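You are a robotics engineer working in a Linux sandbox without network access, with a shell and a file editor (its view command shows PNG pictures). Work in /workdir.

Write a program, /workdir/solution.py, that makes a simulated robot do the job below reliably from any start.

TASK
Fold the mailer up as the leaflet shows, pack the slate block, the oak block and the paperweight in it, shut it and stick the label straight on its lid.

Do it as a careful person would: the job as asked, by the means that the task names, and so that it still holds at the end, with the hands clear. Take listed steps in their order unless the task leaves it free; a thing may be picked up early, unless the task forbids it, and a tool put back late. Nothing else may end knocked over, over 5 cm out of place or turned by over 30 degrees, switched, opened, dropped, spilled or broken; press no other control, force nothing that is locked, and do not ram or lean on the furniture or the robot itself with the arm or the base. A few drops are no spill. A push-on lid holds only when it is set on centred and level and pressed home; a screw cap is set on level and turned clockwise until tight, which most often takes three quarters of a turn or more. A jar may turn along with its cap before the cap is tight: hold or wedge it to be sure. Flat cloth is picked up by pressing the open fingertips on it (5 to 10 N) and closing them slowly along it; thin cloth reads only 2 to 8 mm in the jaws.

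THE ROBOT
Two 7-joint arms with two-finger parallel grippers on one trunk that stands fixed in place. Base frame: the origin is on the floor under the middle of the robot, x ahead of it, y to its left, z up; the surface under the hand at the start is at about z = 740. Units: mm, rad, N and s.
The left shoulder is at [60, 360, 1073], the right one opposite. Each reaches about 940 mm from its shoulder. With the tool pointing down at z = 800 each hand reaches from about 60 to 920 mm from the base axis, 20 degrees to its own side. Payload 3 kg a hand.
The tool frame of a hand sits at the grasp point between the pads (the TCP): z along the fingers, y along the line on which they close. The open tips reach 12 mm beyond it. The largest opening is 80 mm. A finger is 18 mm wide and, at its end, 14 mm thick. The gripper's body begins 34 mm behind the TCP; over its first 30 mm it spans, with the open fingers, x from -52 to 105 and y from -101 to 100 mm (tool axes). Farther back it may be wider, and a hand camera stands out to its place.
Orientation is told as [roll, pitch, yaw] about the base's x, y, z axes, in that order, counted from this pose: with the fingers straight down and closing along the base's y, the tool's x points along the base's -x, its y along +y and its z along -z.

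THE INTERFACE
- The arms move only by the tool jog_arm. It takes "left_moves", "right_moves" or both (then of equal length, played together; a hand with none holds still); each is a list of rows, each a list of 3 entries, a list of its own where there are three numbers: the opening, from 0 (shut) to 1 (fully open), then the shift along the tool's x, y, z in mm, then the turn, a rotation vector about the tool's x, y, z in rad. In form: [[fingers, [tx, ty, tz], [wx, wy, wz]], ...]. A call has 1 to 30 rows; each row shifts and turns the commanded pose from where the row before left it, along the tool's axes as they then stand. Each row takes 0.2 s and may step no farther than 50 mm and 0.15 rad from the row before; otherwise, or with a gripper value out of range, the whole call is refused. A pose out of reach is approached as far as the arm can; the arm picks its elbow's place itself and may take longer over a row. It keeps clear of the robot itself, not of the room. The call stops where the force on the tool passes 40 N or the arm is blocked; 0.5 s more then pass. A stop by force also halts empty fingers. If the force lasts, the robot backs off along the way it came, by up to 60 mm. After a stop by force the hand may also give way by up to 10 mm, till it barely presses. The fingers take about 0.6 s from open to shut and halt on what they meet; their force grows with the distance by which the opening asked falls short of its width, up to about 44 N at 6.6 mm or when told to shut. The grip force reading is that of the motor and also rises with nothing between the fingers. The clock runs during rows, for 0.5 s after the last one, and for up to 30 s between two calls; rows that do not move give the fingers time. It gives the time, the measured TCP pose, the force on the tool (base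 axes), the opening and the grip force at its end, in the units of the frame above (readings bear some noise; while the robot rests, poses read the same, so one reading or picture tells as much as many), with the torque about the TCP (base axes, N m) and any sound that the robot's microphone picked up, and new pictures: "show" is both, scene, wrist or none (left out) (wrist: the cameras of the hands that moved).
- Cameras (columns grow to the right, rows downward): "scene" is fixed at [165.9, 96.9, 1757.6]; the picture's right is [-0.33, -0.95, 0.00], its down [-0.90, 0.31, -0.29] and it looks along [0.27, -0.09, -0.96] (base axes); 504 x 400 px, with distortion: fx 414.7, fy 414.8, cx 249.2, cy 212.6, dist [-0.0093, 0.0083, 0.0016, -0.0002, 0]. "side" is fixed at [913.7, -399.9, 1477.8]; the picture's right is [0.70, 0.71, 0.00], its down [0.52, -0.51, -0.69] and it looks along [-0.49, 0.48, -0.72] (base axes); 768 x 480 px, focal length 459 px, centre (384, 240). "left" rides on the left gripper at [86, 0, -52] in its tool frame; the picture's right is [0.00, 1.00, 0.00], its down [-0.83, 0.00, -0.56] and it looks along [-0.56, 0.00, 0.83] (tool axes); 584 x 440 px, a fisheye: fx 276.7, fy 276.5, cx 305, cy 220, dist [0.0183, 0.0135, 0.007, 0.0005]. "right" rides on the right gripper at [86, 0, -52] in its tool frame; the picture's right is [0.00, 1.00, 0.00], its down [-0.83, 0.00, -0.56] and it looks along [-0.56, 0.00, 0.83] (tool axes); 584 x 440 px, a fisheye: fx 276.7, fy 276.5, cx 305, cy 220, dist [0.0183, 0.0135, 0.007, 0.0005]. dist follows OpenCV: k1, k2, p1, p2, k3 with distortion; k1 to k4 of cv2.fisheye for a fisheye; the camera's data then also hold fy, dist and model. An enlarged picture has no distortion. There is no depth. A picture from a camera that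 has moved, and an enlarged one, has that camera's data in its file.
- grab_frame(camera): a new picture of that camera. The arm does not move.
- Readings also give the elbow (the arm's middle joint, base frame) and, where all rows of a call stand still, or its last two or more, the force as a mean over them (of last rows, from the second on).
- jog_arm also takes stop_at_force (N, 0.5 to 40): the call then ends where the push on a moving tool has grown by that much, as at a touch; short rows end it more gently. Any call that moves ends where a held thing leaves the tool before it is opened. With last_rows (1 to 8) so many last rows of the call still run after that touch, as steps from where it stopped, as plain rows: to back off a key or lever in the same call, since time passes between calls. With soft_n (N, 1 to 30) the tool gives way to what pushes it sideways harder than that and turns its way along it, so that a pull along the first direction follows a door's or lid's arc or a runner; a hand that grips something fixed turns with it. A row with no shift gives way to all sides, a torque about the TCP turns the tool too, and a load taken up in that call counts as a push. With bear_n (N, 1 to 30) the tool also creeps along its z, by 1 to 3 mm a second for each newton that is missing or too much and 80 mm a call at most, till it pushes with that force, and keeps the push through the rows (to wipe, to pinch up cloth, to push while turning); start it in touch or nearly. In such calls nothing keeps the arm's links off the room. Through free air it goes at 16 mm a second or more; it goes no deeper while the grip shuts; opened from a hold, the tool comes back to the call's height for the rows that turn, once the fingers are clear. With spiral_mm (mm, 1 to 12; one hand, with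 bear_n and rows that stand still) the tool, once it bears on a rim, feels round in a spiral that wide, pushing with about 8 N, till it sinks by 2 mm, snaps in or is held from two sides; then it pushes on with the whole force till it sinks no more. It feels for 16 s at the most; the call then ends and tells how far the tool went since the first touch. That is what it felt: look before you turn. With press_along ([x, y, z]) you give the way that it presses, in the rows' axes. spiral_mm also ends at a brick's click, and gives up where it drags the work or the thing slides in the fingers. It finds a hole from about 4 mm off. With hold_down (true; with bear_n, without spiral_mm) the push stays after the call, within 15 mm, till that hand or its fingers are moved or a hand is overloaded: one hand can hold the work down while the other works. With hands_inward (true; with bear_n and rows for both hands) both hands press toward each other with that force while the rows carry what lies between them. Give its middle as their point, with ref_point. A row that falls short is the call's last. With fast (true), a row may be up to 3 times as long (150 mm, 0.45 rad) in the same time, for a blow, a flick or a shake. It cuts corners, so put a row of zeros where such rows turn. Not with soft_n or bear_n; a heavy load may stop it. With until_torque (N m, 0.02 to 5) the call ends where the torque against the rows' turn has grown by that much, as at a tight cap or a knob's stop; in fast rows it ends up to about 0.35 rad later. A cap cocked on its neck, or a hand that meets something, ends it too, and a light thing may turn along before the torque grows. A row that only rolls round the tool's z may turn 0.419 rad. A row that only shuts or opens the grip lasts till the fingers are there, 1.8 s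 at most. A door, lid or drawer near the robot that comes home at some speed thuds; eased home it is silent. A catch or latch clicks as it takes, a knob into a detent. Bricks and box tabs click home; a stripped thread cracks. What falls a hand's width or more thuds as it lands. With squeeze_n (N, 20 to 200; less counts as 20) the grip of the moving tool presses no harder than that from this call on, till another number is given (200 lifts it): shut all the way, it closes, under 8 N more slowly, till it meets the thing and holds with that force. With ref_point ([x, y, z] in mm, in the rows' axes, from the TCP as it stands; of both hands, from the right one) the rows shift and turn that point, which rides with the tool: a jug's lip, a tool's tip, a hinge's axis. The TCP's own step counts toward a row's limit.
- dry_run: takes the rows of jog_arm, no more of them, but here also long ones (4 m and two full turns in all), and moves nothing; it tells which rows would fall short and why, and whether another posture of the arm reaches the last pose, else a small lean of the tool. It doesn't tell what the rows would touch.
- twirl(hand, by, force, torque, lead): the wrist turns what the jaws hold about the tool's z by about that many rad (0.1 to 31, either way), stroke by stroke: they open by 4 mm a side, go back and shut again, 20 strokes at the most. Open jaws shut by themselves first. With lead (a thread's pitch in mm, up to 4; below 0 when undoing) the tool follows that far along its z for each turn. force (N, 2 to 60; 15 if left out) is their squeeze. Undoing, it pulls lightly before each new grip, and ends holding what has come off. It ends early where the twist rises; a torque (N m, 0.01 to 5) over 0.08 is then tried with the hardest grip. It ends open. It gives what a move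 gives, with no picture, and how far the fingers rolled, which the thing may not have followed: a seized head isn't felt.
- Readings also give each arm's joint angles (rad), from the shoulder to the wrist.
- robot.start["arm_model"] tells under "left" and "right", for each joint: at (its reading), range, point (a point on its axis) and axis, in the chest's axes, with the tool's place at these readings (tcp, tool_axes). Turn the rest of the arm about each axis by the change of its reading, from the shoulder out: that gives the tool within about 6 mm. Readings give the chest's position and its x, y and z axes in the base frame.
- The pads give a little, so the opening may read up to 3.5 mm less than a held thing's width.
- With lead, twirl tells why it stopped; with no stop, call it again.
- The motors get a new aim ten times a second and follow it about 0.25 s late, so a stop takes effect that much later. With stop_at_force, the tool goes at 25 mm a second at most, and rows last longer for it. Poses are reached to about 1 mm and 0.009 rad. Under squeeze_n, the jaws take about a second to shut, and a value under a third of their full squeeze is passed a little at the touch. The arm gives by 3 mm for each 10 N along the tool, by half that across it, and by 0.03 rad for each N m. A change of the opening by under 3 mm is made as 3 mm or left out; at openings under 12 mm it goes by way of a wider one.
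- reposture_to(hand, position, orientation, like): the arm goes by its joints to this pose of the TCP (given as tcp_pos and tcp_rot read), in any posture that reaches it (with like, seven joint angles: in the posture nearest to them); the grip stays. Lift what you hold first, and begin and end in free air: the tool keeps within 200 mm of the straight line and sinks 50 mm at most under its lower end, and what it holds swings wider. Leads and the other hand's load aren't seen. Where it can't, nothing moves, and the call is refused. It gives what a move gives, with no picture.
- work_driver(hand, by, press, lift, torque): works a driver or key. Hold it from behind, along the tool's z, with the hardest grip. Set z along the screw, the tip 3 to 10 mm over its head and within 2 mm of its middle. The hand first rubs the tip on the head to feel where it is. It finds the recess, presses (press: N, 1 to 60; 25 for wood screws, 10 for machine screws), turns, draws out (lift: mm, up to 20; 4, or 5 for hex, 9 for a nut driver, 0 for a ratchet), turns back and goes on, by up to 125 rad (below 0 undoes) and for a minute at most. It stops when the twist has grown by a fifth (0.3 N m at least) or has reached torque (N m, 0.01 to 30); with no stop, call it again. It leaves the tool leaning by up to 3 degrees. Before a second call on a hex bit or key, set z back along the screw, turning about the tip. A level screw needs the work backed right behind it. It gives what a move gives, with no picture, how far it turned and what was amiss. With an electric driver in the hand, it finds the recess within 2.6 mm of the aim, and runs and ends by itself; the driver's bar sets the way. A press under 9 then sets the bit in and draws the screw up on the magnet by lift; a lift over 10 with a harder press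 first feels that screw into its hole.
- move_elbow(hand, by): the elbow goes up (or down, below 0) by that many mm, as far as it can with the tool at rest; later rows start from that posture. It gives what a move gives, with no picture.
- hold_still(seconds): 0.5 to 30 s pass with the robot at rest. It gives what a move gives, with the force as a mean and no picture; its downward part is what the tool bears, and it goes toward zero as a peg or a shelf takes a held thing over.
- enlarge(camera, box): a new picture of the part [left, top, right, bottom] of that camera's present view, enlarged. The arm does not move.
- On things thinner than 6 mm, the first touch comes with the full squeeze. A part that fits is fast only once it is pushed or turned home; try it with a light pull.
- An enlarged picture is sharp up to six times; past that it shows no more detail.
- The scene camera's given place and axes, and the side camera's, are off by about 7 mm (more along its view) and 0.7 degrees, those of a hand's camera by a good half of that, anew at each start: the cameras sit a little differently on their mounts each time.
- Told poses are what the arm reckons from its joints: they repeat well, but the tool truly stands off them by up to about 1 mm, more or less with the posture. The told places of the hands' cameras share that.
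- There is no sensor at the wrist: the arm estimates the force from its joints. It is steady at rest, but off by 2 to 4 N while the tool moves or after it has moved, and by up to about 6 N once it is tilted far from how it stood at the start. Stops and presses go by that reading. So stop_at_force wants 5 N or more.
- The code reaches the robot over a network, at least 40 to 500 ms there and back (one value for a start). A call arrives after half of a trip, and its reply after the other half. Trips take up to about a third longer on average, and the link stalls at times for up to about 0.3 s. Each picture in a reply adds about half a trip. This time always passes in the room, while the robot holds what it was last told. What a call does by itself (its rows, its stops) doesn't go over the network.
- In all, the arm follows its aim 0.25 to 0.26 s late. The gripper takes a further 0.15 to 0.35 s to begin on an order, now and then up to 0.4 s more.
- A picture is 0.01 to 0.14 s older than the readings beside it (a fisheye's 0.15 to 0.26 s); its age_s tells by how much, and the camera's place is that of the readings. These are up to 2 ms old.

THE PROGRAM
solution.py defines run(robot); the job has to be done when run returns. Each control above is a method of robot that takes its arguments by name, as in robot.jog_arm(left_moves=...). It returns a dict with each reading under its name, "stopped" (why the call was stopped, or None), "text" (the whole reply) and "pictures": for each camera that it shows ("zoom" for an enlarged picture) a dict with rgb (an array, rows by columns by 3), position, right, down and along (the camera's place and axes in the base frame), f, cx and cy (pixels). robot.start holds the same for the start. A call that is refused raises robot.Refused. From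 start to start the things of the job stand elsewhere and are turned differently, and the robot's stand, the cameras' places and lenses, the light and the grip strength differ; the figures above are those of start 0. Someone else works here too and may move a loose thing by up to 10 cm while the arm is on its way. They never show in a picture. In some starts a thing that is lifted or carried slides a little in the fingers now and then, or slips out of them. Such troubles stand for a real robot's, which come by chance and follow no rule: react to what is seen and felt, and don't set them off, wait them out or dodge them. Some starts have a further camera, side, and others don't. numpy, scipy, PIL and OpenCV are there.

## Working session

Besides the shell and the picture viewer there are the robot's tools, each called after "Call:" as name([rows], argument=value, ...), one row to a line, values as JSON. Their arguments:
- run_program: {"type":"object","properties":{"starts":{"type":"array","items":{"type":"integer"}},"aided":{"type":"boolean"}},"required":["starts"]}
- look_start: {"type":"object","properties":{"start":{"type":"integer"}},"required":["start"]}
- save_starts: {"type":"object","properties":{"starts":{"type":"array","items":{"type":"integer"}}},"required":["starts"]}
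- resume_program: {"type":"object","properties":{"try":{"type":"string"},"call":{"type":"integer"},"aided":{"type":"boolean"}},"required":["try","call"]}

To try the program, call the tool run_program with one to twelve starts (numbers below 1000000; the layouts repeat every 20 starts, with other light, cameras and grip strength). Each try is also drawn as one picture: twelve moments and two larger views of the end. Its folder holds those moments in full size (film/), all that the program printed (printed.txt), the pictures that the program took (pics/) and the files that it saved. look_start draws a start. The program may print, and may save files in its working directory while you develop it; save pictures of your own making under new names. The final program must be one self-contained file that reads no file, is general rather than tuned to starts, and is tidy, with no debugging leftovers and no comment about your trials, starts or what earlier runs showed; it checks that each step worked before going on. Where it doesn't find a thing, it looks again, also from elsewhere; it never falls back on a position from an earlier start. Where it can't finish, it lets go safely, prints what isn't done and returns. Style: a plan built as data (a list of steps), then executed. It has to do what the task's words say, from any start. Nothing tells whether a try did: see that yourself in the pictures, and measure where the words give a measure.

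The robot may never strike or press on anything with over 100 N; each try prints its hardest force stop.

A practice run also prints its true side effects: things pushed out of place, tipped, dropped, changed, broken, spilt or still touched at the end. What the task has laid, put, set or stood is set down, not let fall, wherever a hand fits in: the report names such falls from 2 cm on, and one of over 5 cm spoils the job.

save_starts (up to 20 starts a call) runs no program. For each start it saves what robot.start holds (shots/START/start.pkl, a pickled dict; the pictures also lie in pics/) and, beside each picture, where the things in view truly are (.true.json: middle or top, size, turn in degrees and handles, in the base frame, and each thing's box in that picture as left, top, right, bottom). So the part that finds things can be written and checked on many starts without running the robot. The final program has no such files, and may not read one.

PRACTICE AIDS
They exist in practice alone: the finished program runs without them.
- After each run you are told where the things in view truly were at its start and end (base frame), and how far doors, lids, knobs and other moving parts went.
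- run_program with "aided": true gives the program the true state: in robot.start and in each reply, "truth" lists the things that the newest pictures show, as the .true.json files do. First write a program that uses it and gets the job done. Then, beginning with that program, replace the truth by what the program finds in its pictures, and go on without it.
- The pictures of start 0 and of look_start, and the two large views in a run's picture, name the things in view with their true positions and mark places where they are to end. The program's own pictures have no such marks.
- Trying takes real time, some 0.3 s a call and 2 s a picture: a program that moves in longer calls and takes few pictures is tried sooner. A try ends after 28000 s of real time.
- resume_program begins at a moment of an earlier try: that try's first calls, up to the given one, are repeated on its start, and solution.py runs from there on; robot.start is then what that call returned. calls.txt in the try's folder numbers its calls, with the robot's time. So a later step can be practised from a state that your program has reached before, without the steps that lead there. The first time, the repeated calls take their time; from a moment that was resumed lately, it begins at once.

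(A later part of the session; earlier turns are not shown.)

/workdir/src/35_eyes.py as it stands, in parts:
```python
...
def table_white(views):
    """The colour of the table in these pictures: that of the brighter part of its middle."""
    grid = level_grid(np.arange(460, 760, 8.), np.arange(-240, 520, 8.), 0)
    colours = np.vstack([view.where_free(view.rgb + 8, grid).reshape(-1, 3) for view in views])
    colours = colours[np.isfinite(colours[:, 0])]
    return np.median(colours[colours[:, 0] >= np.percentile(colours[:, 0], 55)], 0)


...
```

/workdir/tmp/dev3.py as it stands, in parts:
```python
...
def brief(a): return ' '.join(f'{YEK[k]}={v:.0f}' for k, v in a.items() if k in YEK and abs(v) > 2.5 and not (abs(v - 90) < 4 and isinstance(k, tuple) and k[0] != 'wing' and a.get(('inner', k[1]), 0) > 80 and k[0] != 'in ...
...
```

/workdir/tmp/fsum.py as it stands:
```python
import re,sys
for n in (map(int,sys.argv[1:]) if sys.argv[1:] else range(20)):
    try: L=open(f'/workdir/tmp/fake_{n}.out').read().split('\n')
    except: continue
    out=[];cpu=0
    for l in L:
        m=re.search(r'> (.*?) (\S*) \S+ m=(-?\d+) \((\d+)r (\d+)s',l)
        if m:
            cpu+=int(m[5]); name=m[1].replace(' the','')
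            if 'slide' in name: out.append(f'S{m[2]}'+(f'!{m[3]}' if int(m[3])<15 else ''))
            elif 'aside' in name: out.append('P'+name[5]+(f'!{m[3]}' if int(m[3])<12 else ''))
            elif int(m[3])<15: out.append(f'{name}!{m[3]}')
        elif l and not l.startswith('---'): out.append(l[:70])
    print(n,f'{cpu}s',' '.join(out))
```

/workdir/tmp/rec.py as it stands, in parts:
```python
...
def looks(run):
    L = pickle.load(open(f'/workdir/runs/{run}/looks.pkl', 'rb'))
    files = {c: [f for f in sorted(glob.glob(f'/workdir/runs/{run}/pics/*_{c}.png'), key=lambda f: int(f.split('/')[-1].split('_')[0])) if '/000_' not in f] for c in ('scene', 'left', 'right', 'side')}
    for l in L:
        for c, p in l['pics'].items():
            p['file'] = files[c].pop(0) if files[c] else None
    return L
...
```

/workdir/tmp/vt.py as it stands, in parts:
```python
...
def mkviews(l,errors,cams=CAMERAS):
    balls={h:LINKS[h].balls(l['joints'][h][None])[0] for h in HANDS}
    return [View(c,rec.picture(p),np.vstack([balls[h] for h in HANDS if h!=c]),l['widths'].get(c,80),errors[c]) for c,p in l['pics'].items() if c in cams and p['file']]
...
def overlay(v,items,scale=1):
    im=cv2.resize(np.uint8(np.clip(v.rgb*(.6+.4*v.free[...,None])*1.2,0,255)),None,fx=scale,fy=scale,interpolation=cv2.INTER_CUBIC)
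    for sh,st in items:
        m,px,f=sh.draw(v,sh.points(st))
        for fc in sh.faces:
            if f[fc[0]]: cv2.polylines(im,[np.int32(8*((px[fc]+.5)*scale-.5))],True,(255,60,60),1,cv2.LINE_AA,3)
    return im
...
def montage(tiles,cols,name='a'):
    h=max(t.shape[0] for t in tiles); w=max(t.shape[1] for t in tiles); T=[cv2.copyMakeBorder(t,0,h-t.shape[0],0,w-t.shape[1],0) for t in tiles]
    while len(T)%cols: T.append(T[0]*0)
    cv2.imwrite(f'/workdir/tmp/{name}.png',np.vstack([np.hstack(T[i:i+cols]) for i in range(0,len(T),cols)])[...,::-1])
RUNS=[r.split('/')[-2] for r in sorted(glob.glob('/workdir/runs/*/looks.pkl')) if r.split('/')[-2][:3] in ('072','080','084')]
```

```bash
cd /workdir; python3 tmp/fsum.py 2>/dev/null | tail -30; cat tmp/fake3.py; ls tmp/*.py | tail -40 | tr '\n' ' '; cat tmp/layouts.py | head -5 | cut -c1-200; cat tmp/model.py | cut -c1-200
```

```text
grab_frame replies have no readings. Each run reply costs ~2.5k tokens a start: keep prints out (log.txt in the run folder; grep '>' for the tasks).
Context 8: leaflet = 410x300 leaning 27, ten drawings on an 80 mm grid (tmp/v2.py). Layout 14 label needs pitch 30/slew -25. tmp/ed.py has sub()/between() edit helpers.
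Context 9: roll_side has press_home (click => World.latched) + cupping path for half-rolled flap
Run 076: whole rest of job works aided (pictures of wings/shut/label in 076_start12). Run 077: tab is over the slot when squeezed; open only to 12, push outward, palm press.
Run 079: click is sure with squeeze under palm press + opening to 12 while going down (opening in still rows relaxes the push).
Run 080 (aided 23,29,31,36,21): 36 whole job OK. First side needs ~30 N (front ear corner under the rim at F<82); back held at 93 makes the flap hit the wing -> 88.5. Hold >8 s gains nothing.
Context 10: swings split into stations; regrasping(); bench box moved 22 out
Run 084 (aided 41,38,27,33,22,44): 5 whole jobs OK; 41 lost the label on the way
0 80s Ps Pp S(460,-5,-90) S(475,70,-78) S(490,30,-90) stick label on!14
1 196s Po Pp S(460,-5,-90) S(505,100,-90) S(475,70,-78) roll left side in!13 S(520,60,-90) pack slate block!6 stick label on!14
2 187s S(505,100,-90) Po S(475,70,-78) roll left side in!13 S(520,60,-78) stick label on!14
3 117s Po Pp S(460,95,-90) S(505,140,-90) S(520,130,-90) fold left ears in!12 stick label on!14
4 131s Ps Pp S(460,-5,-90) Ps S(475,70,-78) S(490,0,-90) stick label on!14
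5 104s Ps Po Pp S(460,45,-90) S(535,120,-90) stick label on!14
6 182s Ps S(460,-5,-90) S(475,70,-78) roll left side in!13 S(520,30,-78) stick label on!14
7 110s Ps Pp!9 S(525,-5,-90) S(525,40,-90) pack oak block!11 pack paperweight!9 stick label on!14
8 67s Ps Po raise right side!13 S(490,30,-90) stick label on!14
9 207s Ps Po S(370,65,-90) Pp!10 S(505,140,-90)!12 raise right side!14 S(550,100,-102) fold left ears in!10 pack paperweight!9 stick label on!14
10 204s raise back wall!10 Pp Po S(505,100,-90) S(475,70,-78) roll left side in!13 S(520,60,-90) stick label on!14
11 131s Ps Po Pp S(460,95,-90)!13 S(475,140,-78) raise right side!11 S(490,70,-90) fold left ears in!13 raise left side!-17 roll left side in!11 stick label on!14
12 0s 
13 0s 
14 91s Po S(475,120,-78) S(490,50,-102) S(460,50,-102) stick label on!-41
15 67s Ps Pp S(460,-5,-90) S(445,70,-90) S(550,60,-90) pack paperweight!12 stick label on!14
16 93s Ps Po Pp!11 S(460,-5,-90) Pp S(445,70,-90) S(550,30,-90) pack oak block!12 stick label on!14
17 44s Po S(460,30,-90) S(520,60,-78) stick label on!14
18 259s Po S(475,45,-90) S(565,90,-90) raise right side!2 S(490,80,-90) Pp S(580,80,-90) pack slate block!0 stick label on!14
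19 38s Ps Po S(460,-5,-90) S(445,70,-90) S(460,30,-90) stick label on!14
"""kinematic stand-in for checks of planning: python3 tmp/fake3.py layouts..."""
import sys, glob, os
sys.path.insert(0, '/workdir'); os.chdir('/workdir/tmp')
import vis0
exec(''.join(open(f).read() for f in sorted(glob.glob('/workdir/src/[1-6]*.py')) if 'vision' not in f) + open('/workdir/tmp/dev3.py').read() + open('/workdir/tmp/model.py').read() + open('/workdir/tmp/aided.py').read())
class Fake:
    class Refused(Exception): pass
    def __init__(s, n):
        s.start = vis0.load(n); s.r = dict(s.start); s.K = {h: Linkage(s.start, h) for h in HANDS}; s.r['text'] = ''; s.r['stopped'] = None
    def put(s, h, q, p, R):
        s.r[h + '_joint angles'] = q; s.r[h + '_tcp_pos'] = p; s.r[h + '_tcp_rot'] = Rotation.from_matrix(R @ DOWN).as_euler('xyz')
    def jog_arm(s, **kw):
        s.r['stopped'] = None
        for h in HANDS:
            p, R = vec(*s.r[h + '_tcp_pos']), Rotation.from_euler('xyz', s.r[h + '_tcp_rot']).as_matrix() @ DOWN; q = vec(*s.r[h + '_joint angles'])
            for o, d, w in kw.get(h + '_moves', []):
                assert np.linalg.norm(d) <= 50 and np.linalg.norm(w) <= .15
                p = p + R @ d; R = R @ Rotation.from_rotvec(w).as_matrix(); q = s.K[h].follow(q[None], p, R)[0][0]; s.r['t'] += .2 / sum(k.endswith('moves') for k in kw)
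            s.put(h, q, p, R)
        s.r['t'] += .7; return dict(s.r)
    def reposture_to(s, hand, position, orientation, like):
        s.r['stopped'] = None; s.r['t'] += 3
        s.put(hand, vec(*like), vec(*position), Rotation.from_euler('xyz', orientation).as_matrix() @ DOWN); return dict(s.r)
    def hold_still(s, seconds): s.r['t'] += seconds; return dict(s.r)
def world_of(n):
    T = vis0.truth(n)
    return World(place_of(T['mailer']), dict.fromkeys(PANELS, 0.), {b: place_of(T[b]) for b in BLOCKS}, place_of(T['label']), EDGE[n], BENCH.get(n, -355), Place(*LEAF[n], lean=27))
class Eyes:
    def __init__(s, *a): pass
    def survey(s, job): job.world = world_of(N); job.go_to_lookouts(); return job.world
    def look(s, job, before, hoped, expected): return hoped
Arms.call = _call; LOUD[0] = True
Job.call = lambda s, f: None
Job.press = lambda s, *a: None
Job.touch = lambda s, h, p: s.move({h: [p]}, 5)
if __name__ == '__main__':
    for N in map(int, sys.argv[1:]):
        LOG = open(f'/workdir/tmp/fake_{N}.log', 'w'); print('--- layout', N); run(Fake(N))
tmp/e6.py tmp/e7.py tmp/e8.py tmp/e9.py tmp/ears.py tmp/ed.py tmp/fake2.py tmp/fake3.py tmp/flap.py tmp/fsum.py tmp/g.py tmp/geo.py tmp/k1.py tmp/k2.py tmp/lab.py tmp/layouts.py tmp/lid.py tmp/lid2.py tmp/m.py tmp/maps.py tmp/model.py tmp/pack.py tmp/rec.py tmp/rect.py tmp/resume.py tmp/sheet.py tmp/sheet2.py tmp/t1.py tmp/t2.py tmp/t3.py tmp/t4.py tmp/t5.py tmp/t6.py tmp/v1.py tmp/v2.py tmp/v3.py tmp/v4.py tmp/vt.py tmp/x1.py tmp/x2.py LAY = [(357.0, 135.0, -65.0), (612.0, 166.0, 177.0), (471.0, 0.0, -68.0), (644.0, 215.0, -35.0), (358.0, 77.0, -74.0), (543.0, 164.0, -99.0), (562.0, 141.0, -55.0), (611.0, 207.0, -100.0), (555.0, 78.
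EDGE = [250,350,350,350,250,350,350,450,350,200,250,200,350,300,250,250,300,300,400,250]
MODEL = b'\x80\x04\x95\xad\x06\x00\x00\x00\x00\x00\x00}\x94(\x8c\x04left\x94}\x94(\x8c\x02at\x94]\x94(G?\xd0\x12\xd7s\x18\xfcPG\xbf\xc8\xd2\n\xfa/\x05\xa7G?\xb9\xb11e\xd3\x99pG@\x03\xf98\x9bR\x00~G?\x
def explain(job, steps, postures, boxes, cloud):
    """which margin is the least on each leg"""
    r = Rehearsal(steps, job.arms.aim); out = []; now = job.arms.joints(); tracks = {h: [None] * len(r.frames) for h in HANDS}; legs = []
    for hand, index, first in r.legs:
        L = job.linkages[hand]; q = (now[hand] if index is None else postures[index])[None]; q0 = q[0]; qs = []; worst = 0
        for i, pose in enumerate(r.poses_of(hand, first)):
            a, miss = L.follow(q, *pose[:2]); worst = max(worst, abs(a - q).max() / .7, miss[0] / 25); q = a; qs.append(q[0]); tracks[hand][first + i] = q[0]
        legs.append((hand, index, first, np.array(qs), worst, now[hand])); now[hand] = q[0]
    for hand, index, first, qs, worst, before in legs:
        L = job.linkages[hand]; o = HANDS[hand == 'left']; ob = job.linkages[o].balls(np.array(tracks[o][first:first + len(qs)]))
        def parts(qs, sl, ob):
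            b = L.balls(qs); s = np.minimum(qs - L.range[:, 0], L.range[:, 1] - qs).min(0)
            d = {f'q{s.argmin() + 1}': 200 * s.min(), 'straight': 200 * (qs[:, 3].min() - .55), 'cloud': cloud_clearance(b[:, sl], cloud).min(), 'table': (b[:, sl, 2] - b[:, sl, 3]).min() - TABLE,
                 'self': gap(b[:, UPPER_ARM], b[:, FOREARM.stop - 5:]).min() - 20, 'other': (gap_between_arms(b, ob) if sl == FOREARM else gap(b, ob)).min() - 15}
            d.update({f'box{i}': clearance(b[:, sl], [x]).min() for i, x in enumerate(boxes)}); return d
        d = parts(qs, FOREARM, ob); d['strain'] = 80 * (1 - worst); d['sv'] = 300 * (L.agility(qs).min() - .07); d['hands'] = gap(L.balls(qs)[:, 24:39], ob[:, 24:39]).min()
        if index is not None: d.update({'way ' + k: v for k, v in parts(np.linspace(before, qs[0], 7)[1:-1], slice(7, None), ob[:1]).items()})
        low = {k: round(v) for k, v in d.items() if v < 25}
        if low: out.append(f'{hand}{index} {low} q={qs[0].round(1).tolist()}')
    return out
```

```bash
cd /workdir && cat > tmp/v1.py <<'EOF'
exec(open('/workdir/tmp/vt.py').read())
L=rec.looks(RUNS[-1])
for i,l in enumerate(L):
    print(i,l['tag'],list(l['pics']),l.get('name'),l.get('ok'),brief(l['seen']))
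l=L[3]
for k,v in l['things'].items():
    if not k.startswith('mailer '): print(k,v)
print(l['pics']['left'])
EOF
python3 tmp/v1.py
```

```text
0 start ['scene', 'left', 'right'] None None 
1 roll ['left', 'right'] None None 
2 roll ['left', 'right'] None None 
3 survey ['scene', 'left', 'right'] None None 
4 look ['scene', 'left', 'right'] None False 
5 look ['scene', 'left', 'right'] None True F=14
6 look ['scene', 'left', 'right'] None True F=80
7 glance ['right'] slate block None F=80
8 look ['scene', 'left', 'right'] None True F=80
9 glance ['left'] paperweight None F=80
10 look ['scene', 'left', 'right'] None True F=80
11 look ['scene', 'left', 'right'] None True F=80
12 look ['scene', 'left', 'right'] None True B=67 F=80
13 glance ['right'] slate block None B=80 F=80
14 look ['scene', 'left', 'right'] None True B=67 F=80
15 look ['scene', 'left', 'right'] None True B=67 F=80
16 look ['scene', 'left', 'right'] None True B=67 F=80 rFe=87 rBe=87
17 look ['scene', 'left', 'right'] None True B=67 F=80 rO=38 rFe=87 rBe=87
18 look ['scene', 'left', 'right'] None True B=89 rI=95 rT=85 F=89
19 look ['scene', 'left', 'right'] None True B=89 rI=95 F=89
20 look ['scene', 'left', 'right'] None True B=89 lBe=87 rI=95 F=89 lFe=87
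21 look ['scene', 'left', 'right'] None True B=89 lBe=87 lO=38 rI=95 F=89 lFe=87
22 look ['scene', 'left', 'right'] None True B=89 lI=95 lT=81 rI=95 F=89
23 glance ['right'] slate block None B=89 lI=95 lT=81 rI=91 F=89
24 look ['scene', 'left', 'right'] None True B=89 lI=95 lT=82 rI=95 F=89
25 glance ['right'] oak block None B=89 lI=95 lT=82 rI=91 F=89
26 look ['scene', 'left', 'right'] None True B=89 lI=95 lT=82 rI=95 F=89
27 glance ['left'] paperweight None B=89 lI=95 lT=82 rI=95 F=89
28 look ['scene', 'left', 'right'] None True B=89 lI=95 lT=82 rI=95 F=89
29 look ['scene', 'left', 'right'] None True K=46 B=89 lI=95 lT=82 rI=95 F=89
30 look ['scene', 'left', 'right'] None True K=41 L=35 B=89 lI=95 rI=95 F=89
31 look ['scene', 'left', 'right'] None True K=45 L=28 lLw=40 B=89 lI=95 lT=95 rI=95 F=89
32 look ['scene', 'left', 'right'] None True K=42 L=26 lLw=36 rLw=56 B=89 lI=95 lT=95 rI=95 rT=95 F=89
33 look ['scene', 'left', 'right'] None True K=43 L=39 lLw=88 rLw=88 B=89 lI=95 lT=94 rI=95 rT=94 F=89
34 look ['scene', 'left', 'right'] None True K=90 L=91 lLw=88 rLw=88 B=89 lI=95 rI=95 F=89
35 label ['left'] None None K=90 L=91 lLw=88 rLw=88 B=89 lI=95 rI=87 F=89
36 held ['scene', 'left', 'right'] None None K=90 L=91 lLw=89 rLw=88 B=89 lI=86 rI=87 F=89
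37 held ['scene', 'left', 'right'] None None K=88 L=92 lLw=89 rLw=88 B=91 lI=86 rI=87 F=89
38 look ['scene', 'left', 'right'] None True K=90 L=91 lLw=88 rLw=88 B=89 lI=95 rI=95 F=89
mailer {'name': 'mailer', 'centre': [358.0, 77.0, 741.0], 'size': [186.0, 103.0, 3.0], 'yaw': -74.0, 'tilt': 0, 'foot_top_z': [740.0, 743.0]}
slate block {'name': 'slate block', 'centre': [545.0, -210.0, 748.0], 'size': [70.0, 34.0, 16.0], 'yaw': -137.0, 'tilt': 0, 'foot_top_z': [740.0, 756.0]}
oak block {'name': 'oak block', 'centre': [641.0, -278.0, 748.0], 'size': [56.0, 44.0, 16.0], 'yaw': 62.0, 'tilt': 0, 'foot_top_z': [740.0, 756.0]}
paperweight {'name': 'paperweight', 'centre': [608.0, -115.0, 749.0], 'size': [52.0, 40.0, 18.0], 'yaw': -73.0, 'tilt': 0, 'foot_top_z': [740.0, 758.0]}
label {'name': 'label', 'centre': [566.0, 387.0, 815.0], 'size': [60.0, 85.0, 0.0], 'yaw': -122.0, 'tilt': 0, 'foot_top_z': [814.0, 816.0]}
lamp plug {'name': 'lamp plug', 'centre': [690.0, -460.0, 932.0], 'size': [34.0, 38.0, 43.0], 'yaw': 0.0, 'tilt': 90, 'foot_top_z': [913.0, 951.0]}
silver polish tin lid {'name': 'silver polish tin lid', 'centre': [555.0, -500.0, 879.0], 'size': [80.0, 78.0, 10.0], 'yaw': -90.0, 'tilt': 0, 'foot_top_z': [874.0, 884.0]}
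silver polish tin {'name': 'silver polish tin', 'centre': [555.0, -500.0, 870.0], 'size': [74.0, 74.0, 21.0], 'yaw': -90.0, 'tilt': 0, 'foot_top_z': [860.0, 881.0]}
label feeder {'name': 'label feeder', 'centre': [600.0, 366.0, 777.0], 'size': [120.0, 118.0, 75.0], 'yaw': -122.0, 'tilt': 0, 'foot_top_z': [740.0, 815.0]}
polishing cloth {'name': 'polishing cloth', 'centre': [385.0, -504.0, 861.0], 'corners': [[483.0, -410.0, 862.0], [286.0, -397.0, 861.0], [275.0, -591.0, 861.0], [472.0, -604.0, 862.0]], 'top_z': 864.0, 'own_corners': [[286.0, -397.0, 861.0], [275.0, -591.0, 861.0], [472.0, -604.0, 862.0], [483.0, -410.0, 862.0]], 'lies_open': 1.0}
{'position': array([ 457.8,  413.4, 1084.4]), 'right': array([ 1. , -0.3, -0. ]), 'down': array([-0.2, -0.6,  0.8]), 'along': array([-0.2, -0.7, -0.6]), 'f': 276.7, 'cx': 305.0, 'cy': 220.0, 'fy': 276.5, 'dist': array([0., 0., 0., 0.]), 'model': 'fisheye', 'age_s': 0.225, 'call': 15, 'file': '/workdir/runs/084_start44/pics/018_left.png'}
```

```bash
cd /workdir && cat > tmp/v1.py <<'EOF'
exec(open('/workdir/tmp/vt.py').read())
L=rec.looks('084_start44')
E={c:np.zeros(6) for c in CAMERAS}
tiles=[]
for i in (0,3,22,33):
    for v in mkviews(L[i],E): tiles.append(overlay(v,[]))
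montage(tiles,3)
EOF
python3 tmp/v1.py
```

```text
(no output)
```

View /workdir/tmp/a.png

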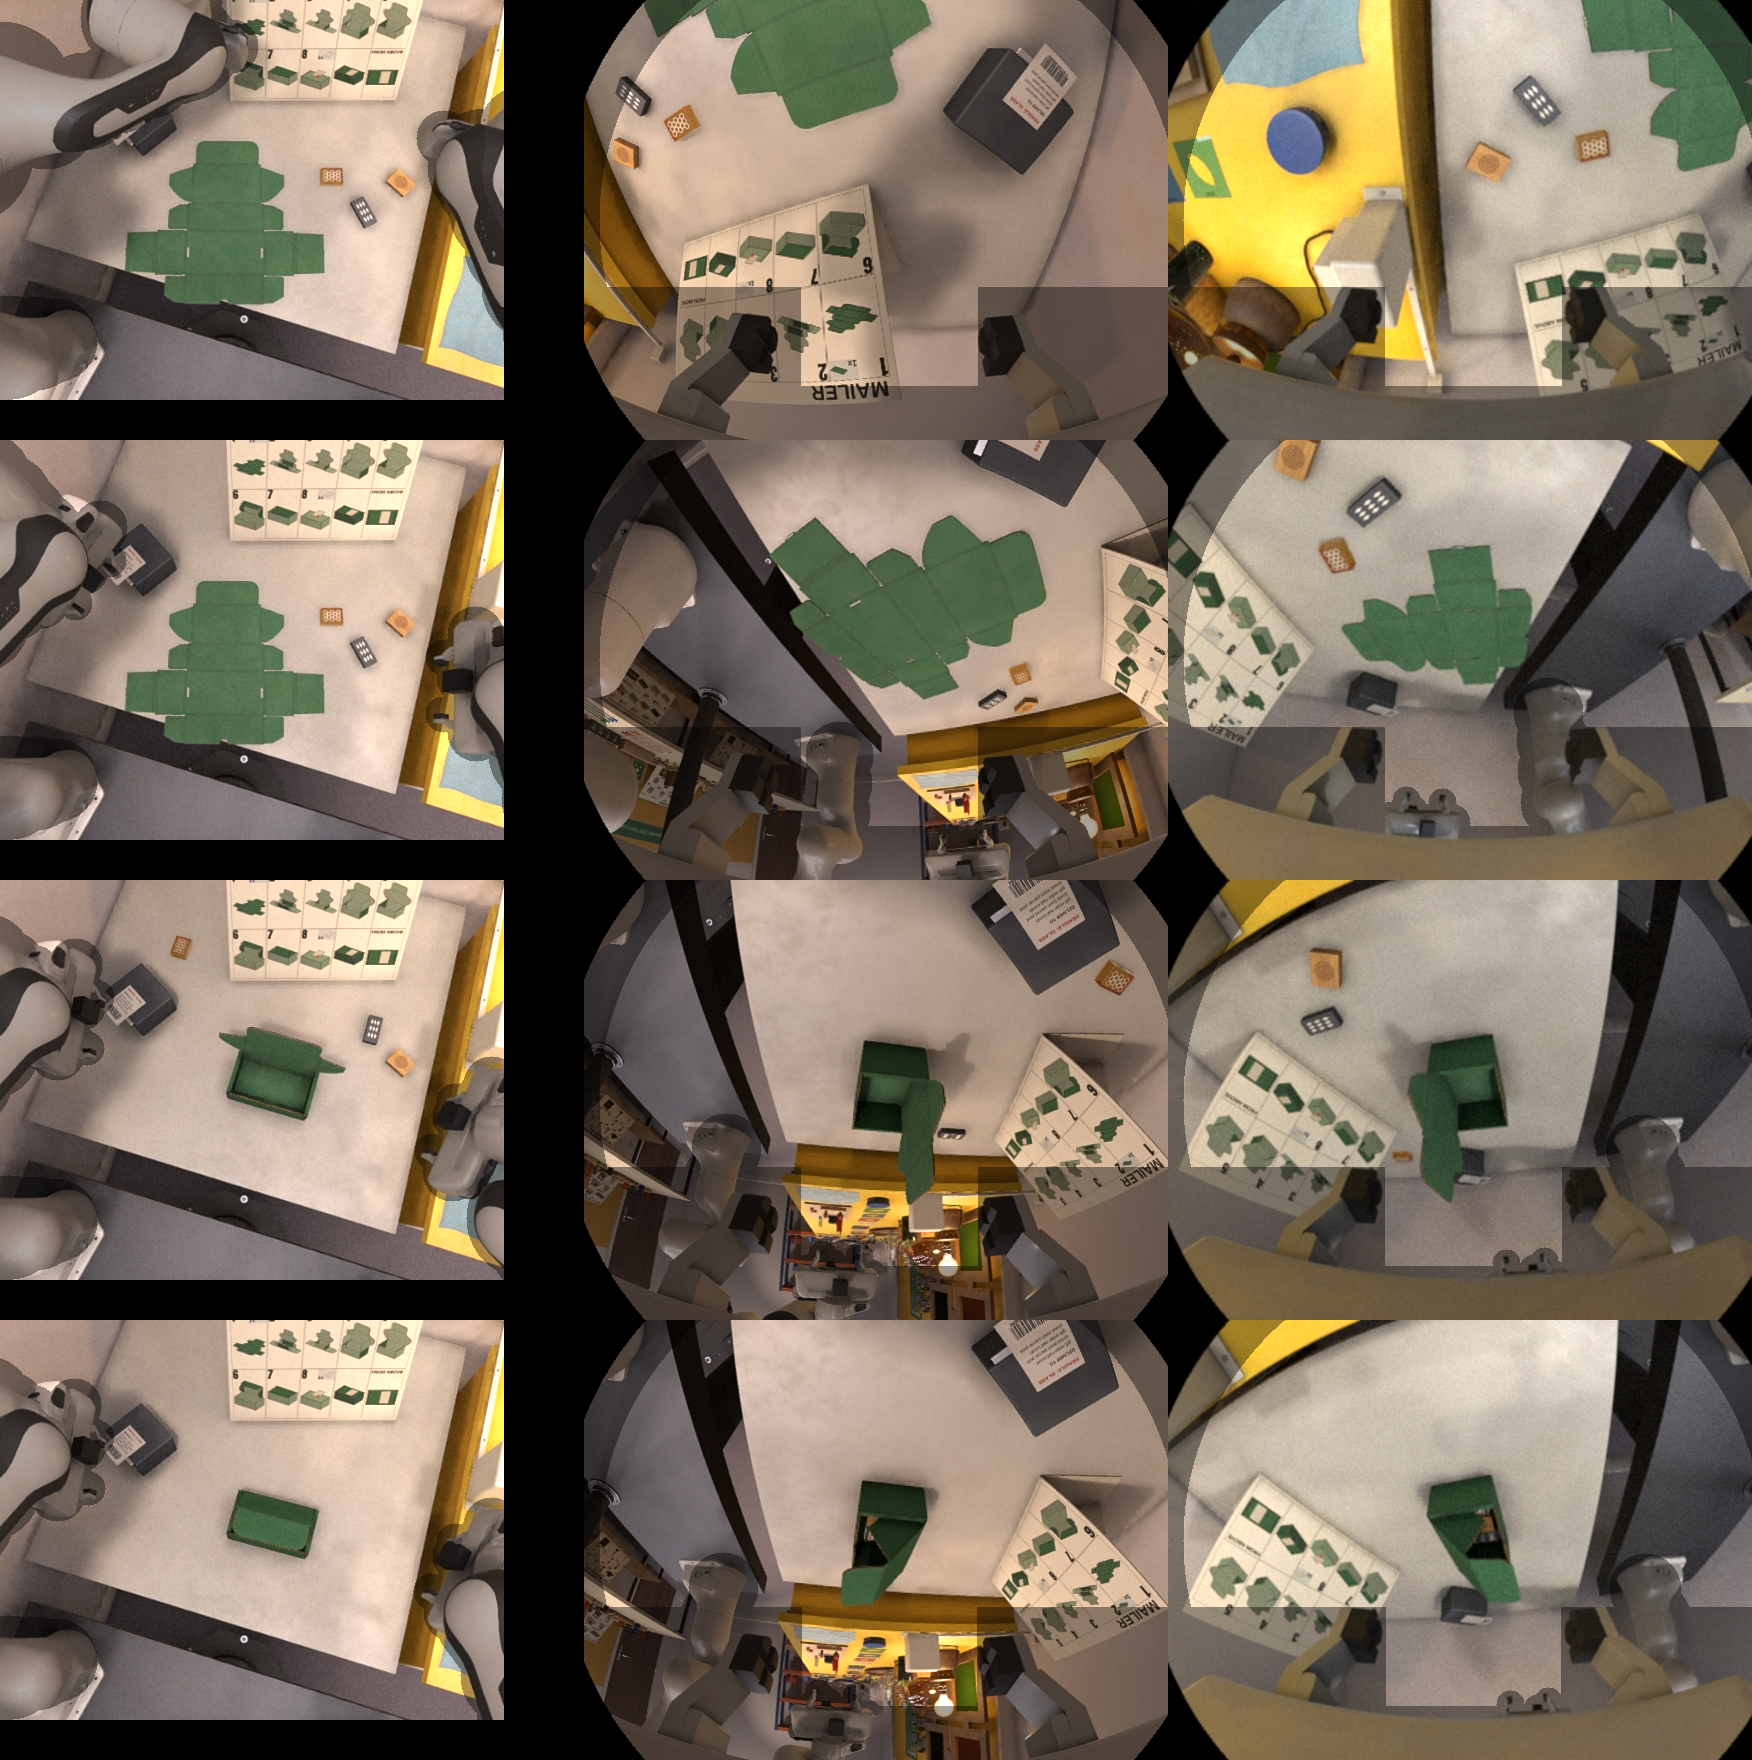

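```bash
cd /workdir && cat > tmp/v1.py <<'EOF'
exec(open('/workdir/tmp/vt.py').read())
L=rec.looks('084_start44')
E={c:np.zeros(6) for c in CAMERAS}
tiles=[]
for i in (7,9,35,36,37,38):
    for v in mkviews(L[i],E): tiles.append(cv2.resize(np.uint8(np.clip(v.rgb*1.2,0,255)),None,fx=.9,fy=.9,interpolation=cv2.INTER_AREA))
montage(tiles,3)
EOF
python3 tmp/v1.py
```

```text
(no output)
```

View /workdir/tmp/a.png

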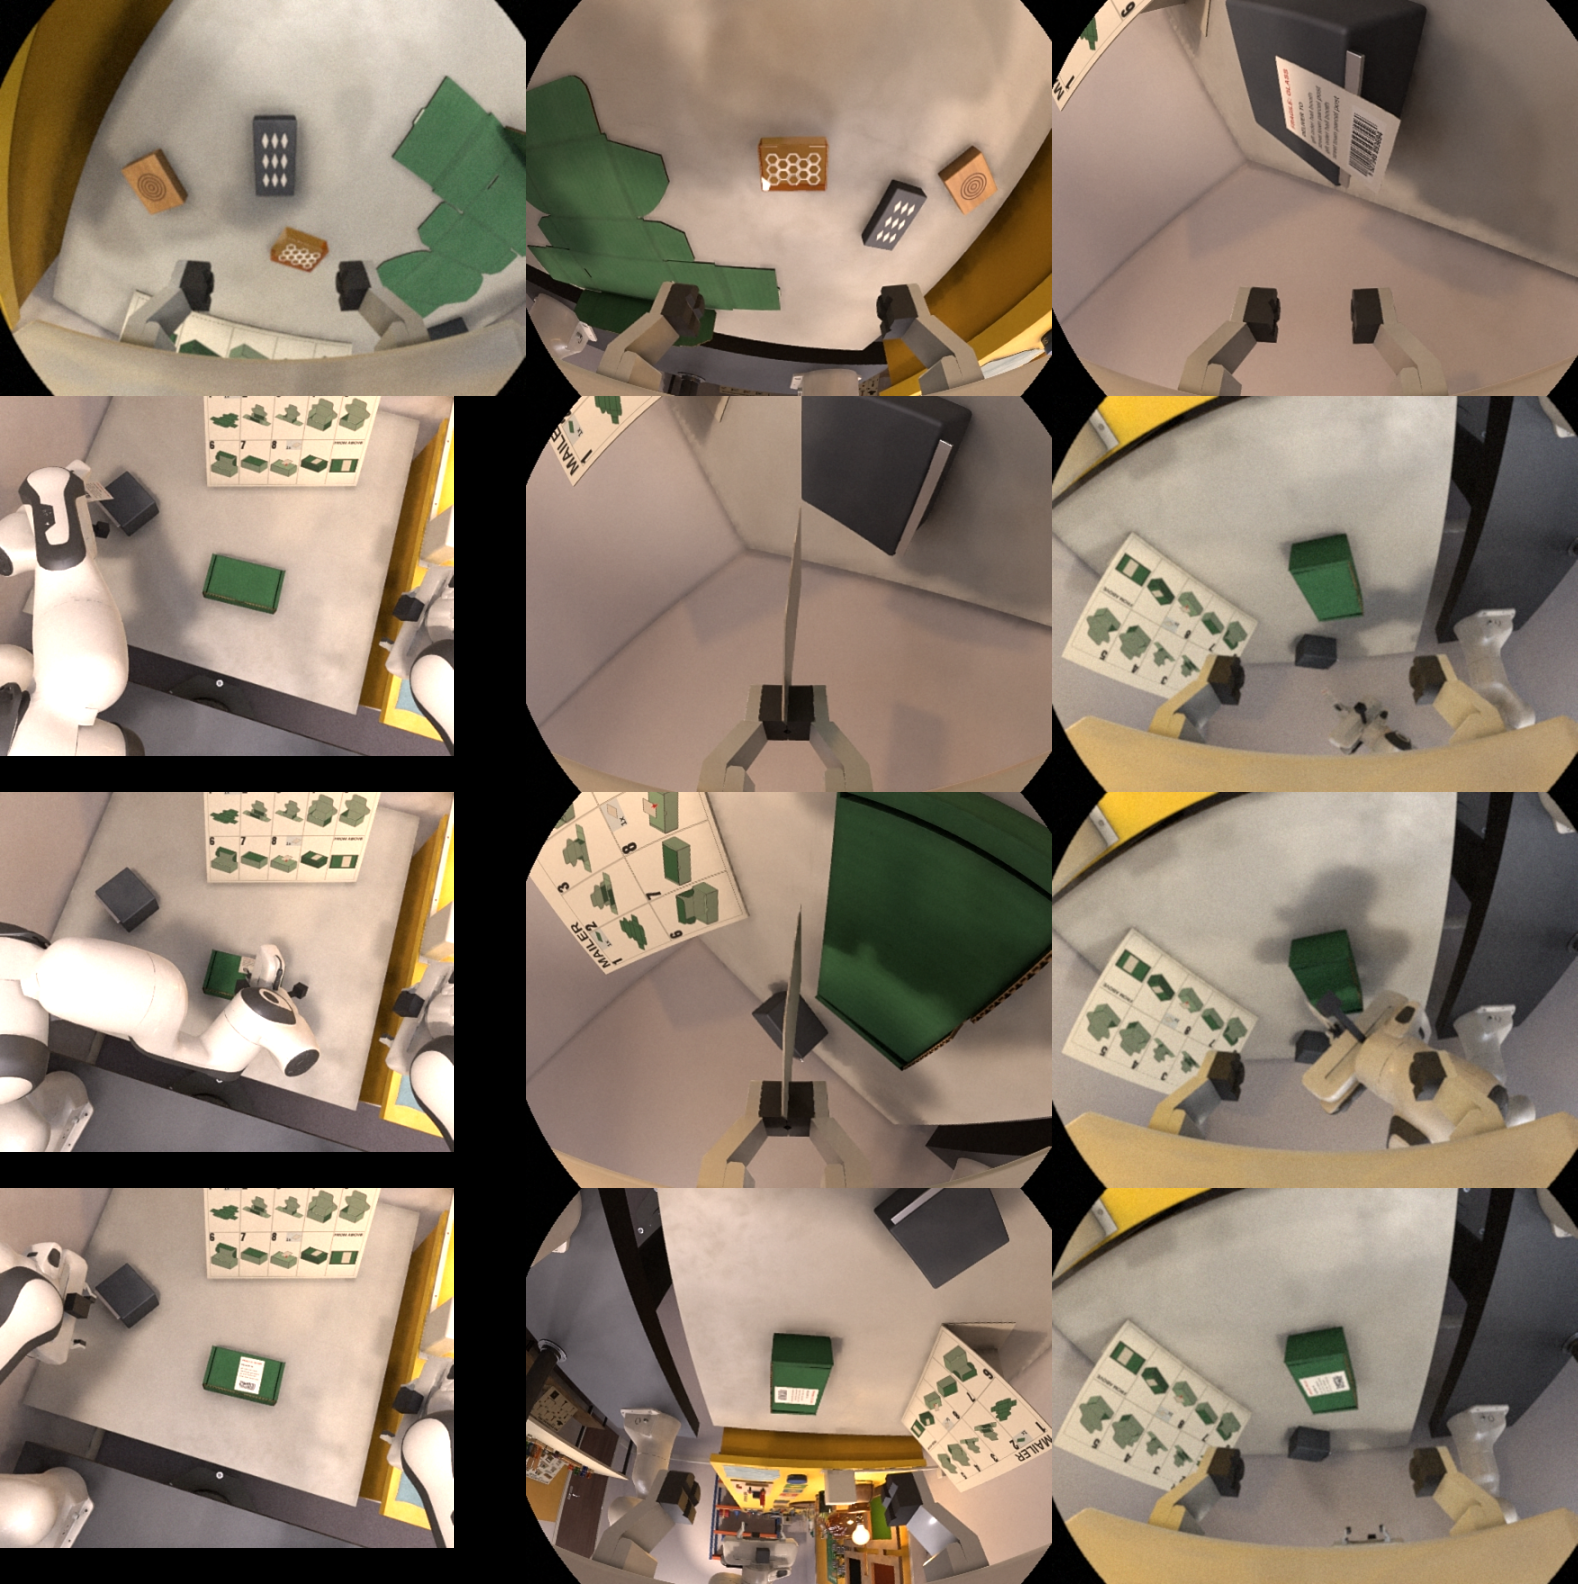

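```bash
cd /workdir && cat > tmp/v1.py <<'EOF'
exec(open('/workdir/tmp/vt.py').read())
E={c:np.zeros(6) for c in CAMERAS}
for r in ('084_start44','084_start22','080_start31'):
    L=rec.looks(r)
    for c in CAMERAS:
        out=[]
        for l in L:
            if c in l['pics']:
                v=mkviews(l,E,[c])
                if v:
                    try: out.append(f"{l['tag'][0]}{table_white(v)[1]:.0f}")
                    except Exception as e: out.append('-')
        print(r,c,' '.join(out))
EOF
python3 tmp/v1.py 2>&1 | grep -v Warn
```

```text
084_start44 scene s167 s172 l171 l171 l172 l172 l172 l158 l160 l160 l165 l163 l162 l170 l163 l163 l164 l163 l167 l167 l167 l169 l172 l171 l172 l173 l173 h174 h173 l174
084_start44 left s157 r163 r167 s152 l156 l150 l149 l156 g152 l157 l152 l148 l152 l141 l126 l131 l138 l143 l151 l144 l134 l141 l148 g148 l139 l147 l152 l143 l162 l150 l144 l122 h91 h131 l159
084_start44 right s161 r157 r144 s150 l147 l151 l156 g158 l159 l154 l139 l149 g145 l134 l141 l139 l135 l163 l149 l147 l136 l134 g161 l152 g176 l134 l153 l150 l167 l157 l163 l161 l152 h150 h154 l145
084_start22 scene s142 s134 l134 l136 l133 l131 l142 l144 l141 l138 l145 l145 l144 l144 l145 l148 l150 l150 l149 l149 l149 l149 l149 l150 h153 h149 l150
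084_start22 left s115 r162 r138 s137 l157 l140 l140 l148 l114 l106 l116 l116 l150 l135 l143 l150 l135 l141 l151 l145 l137 l141 l125 l133 l141 l152 l114 h110 h139 l163
084_start22 right s138 r142 r134 s131 l131 l122 g155 l136 l133 l141 l140 l129 l129 l140 l147 l141 l154 l154 g153 l152 g134 l149 g157 l150 l145 l148 l166 l143 l147 l142 h144 h161 l156
080_start31 scene s148 s162 l161 l161 l161 l161 l162 l163 l161 l161 l161 l161 l161 l161
080_start31 left s176 r107 r184 s190 l188 l185 l175 l164 l189 l181 l173 l179 l193 l183 l181 l176
080_start31 right s157 r157 r139 s149 l148 l156 g143 l169 g151 l153 g142 l173 g160 l160 - l168 l155 l162 l158 l158 l163
```

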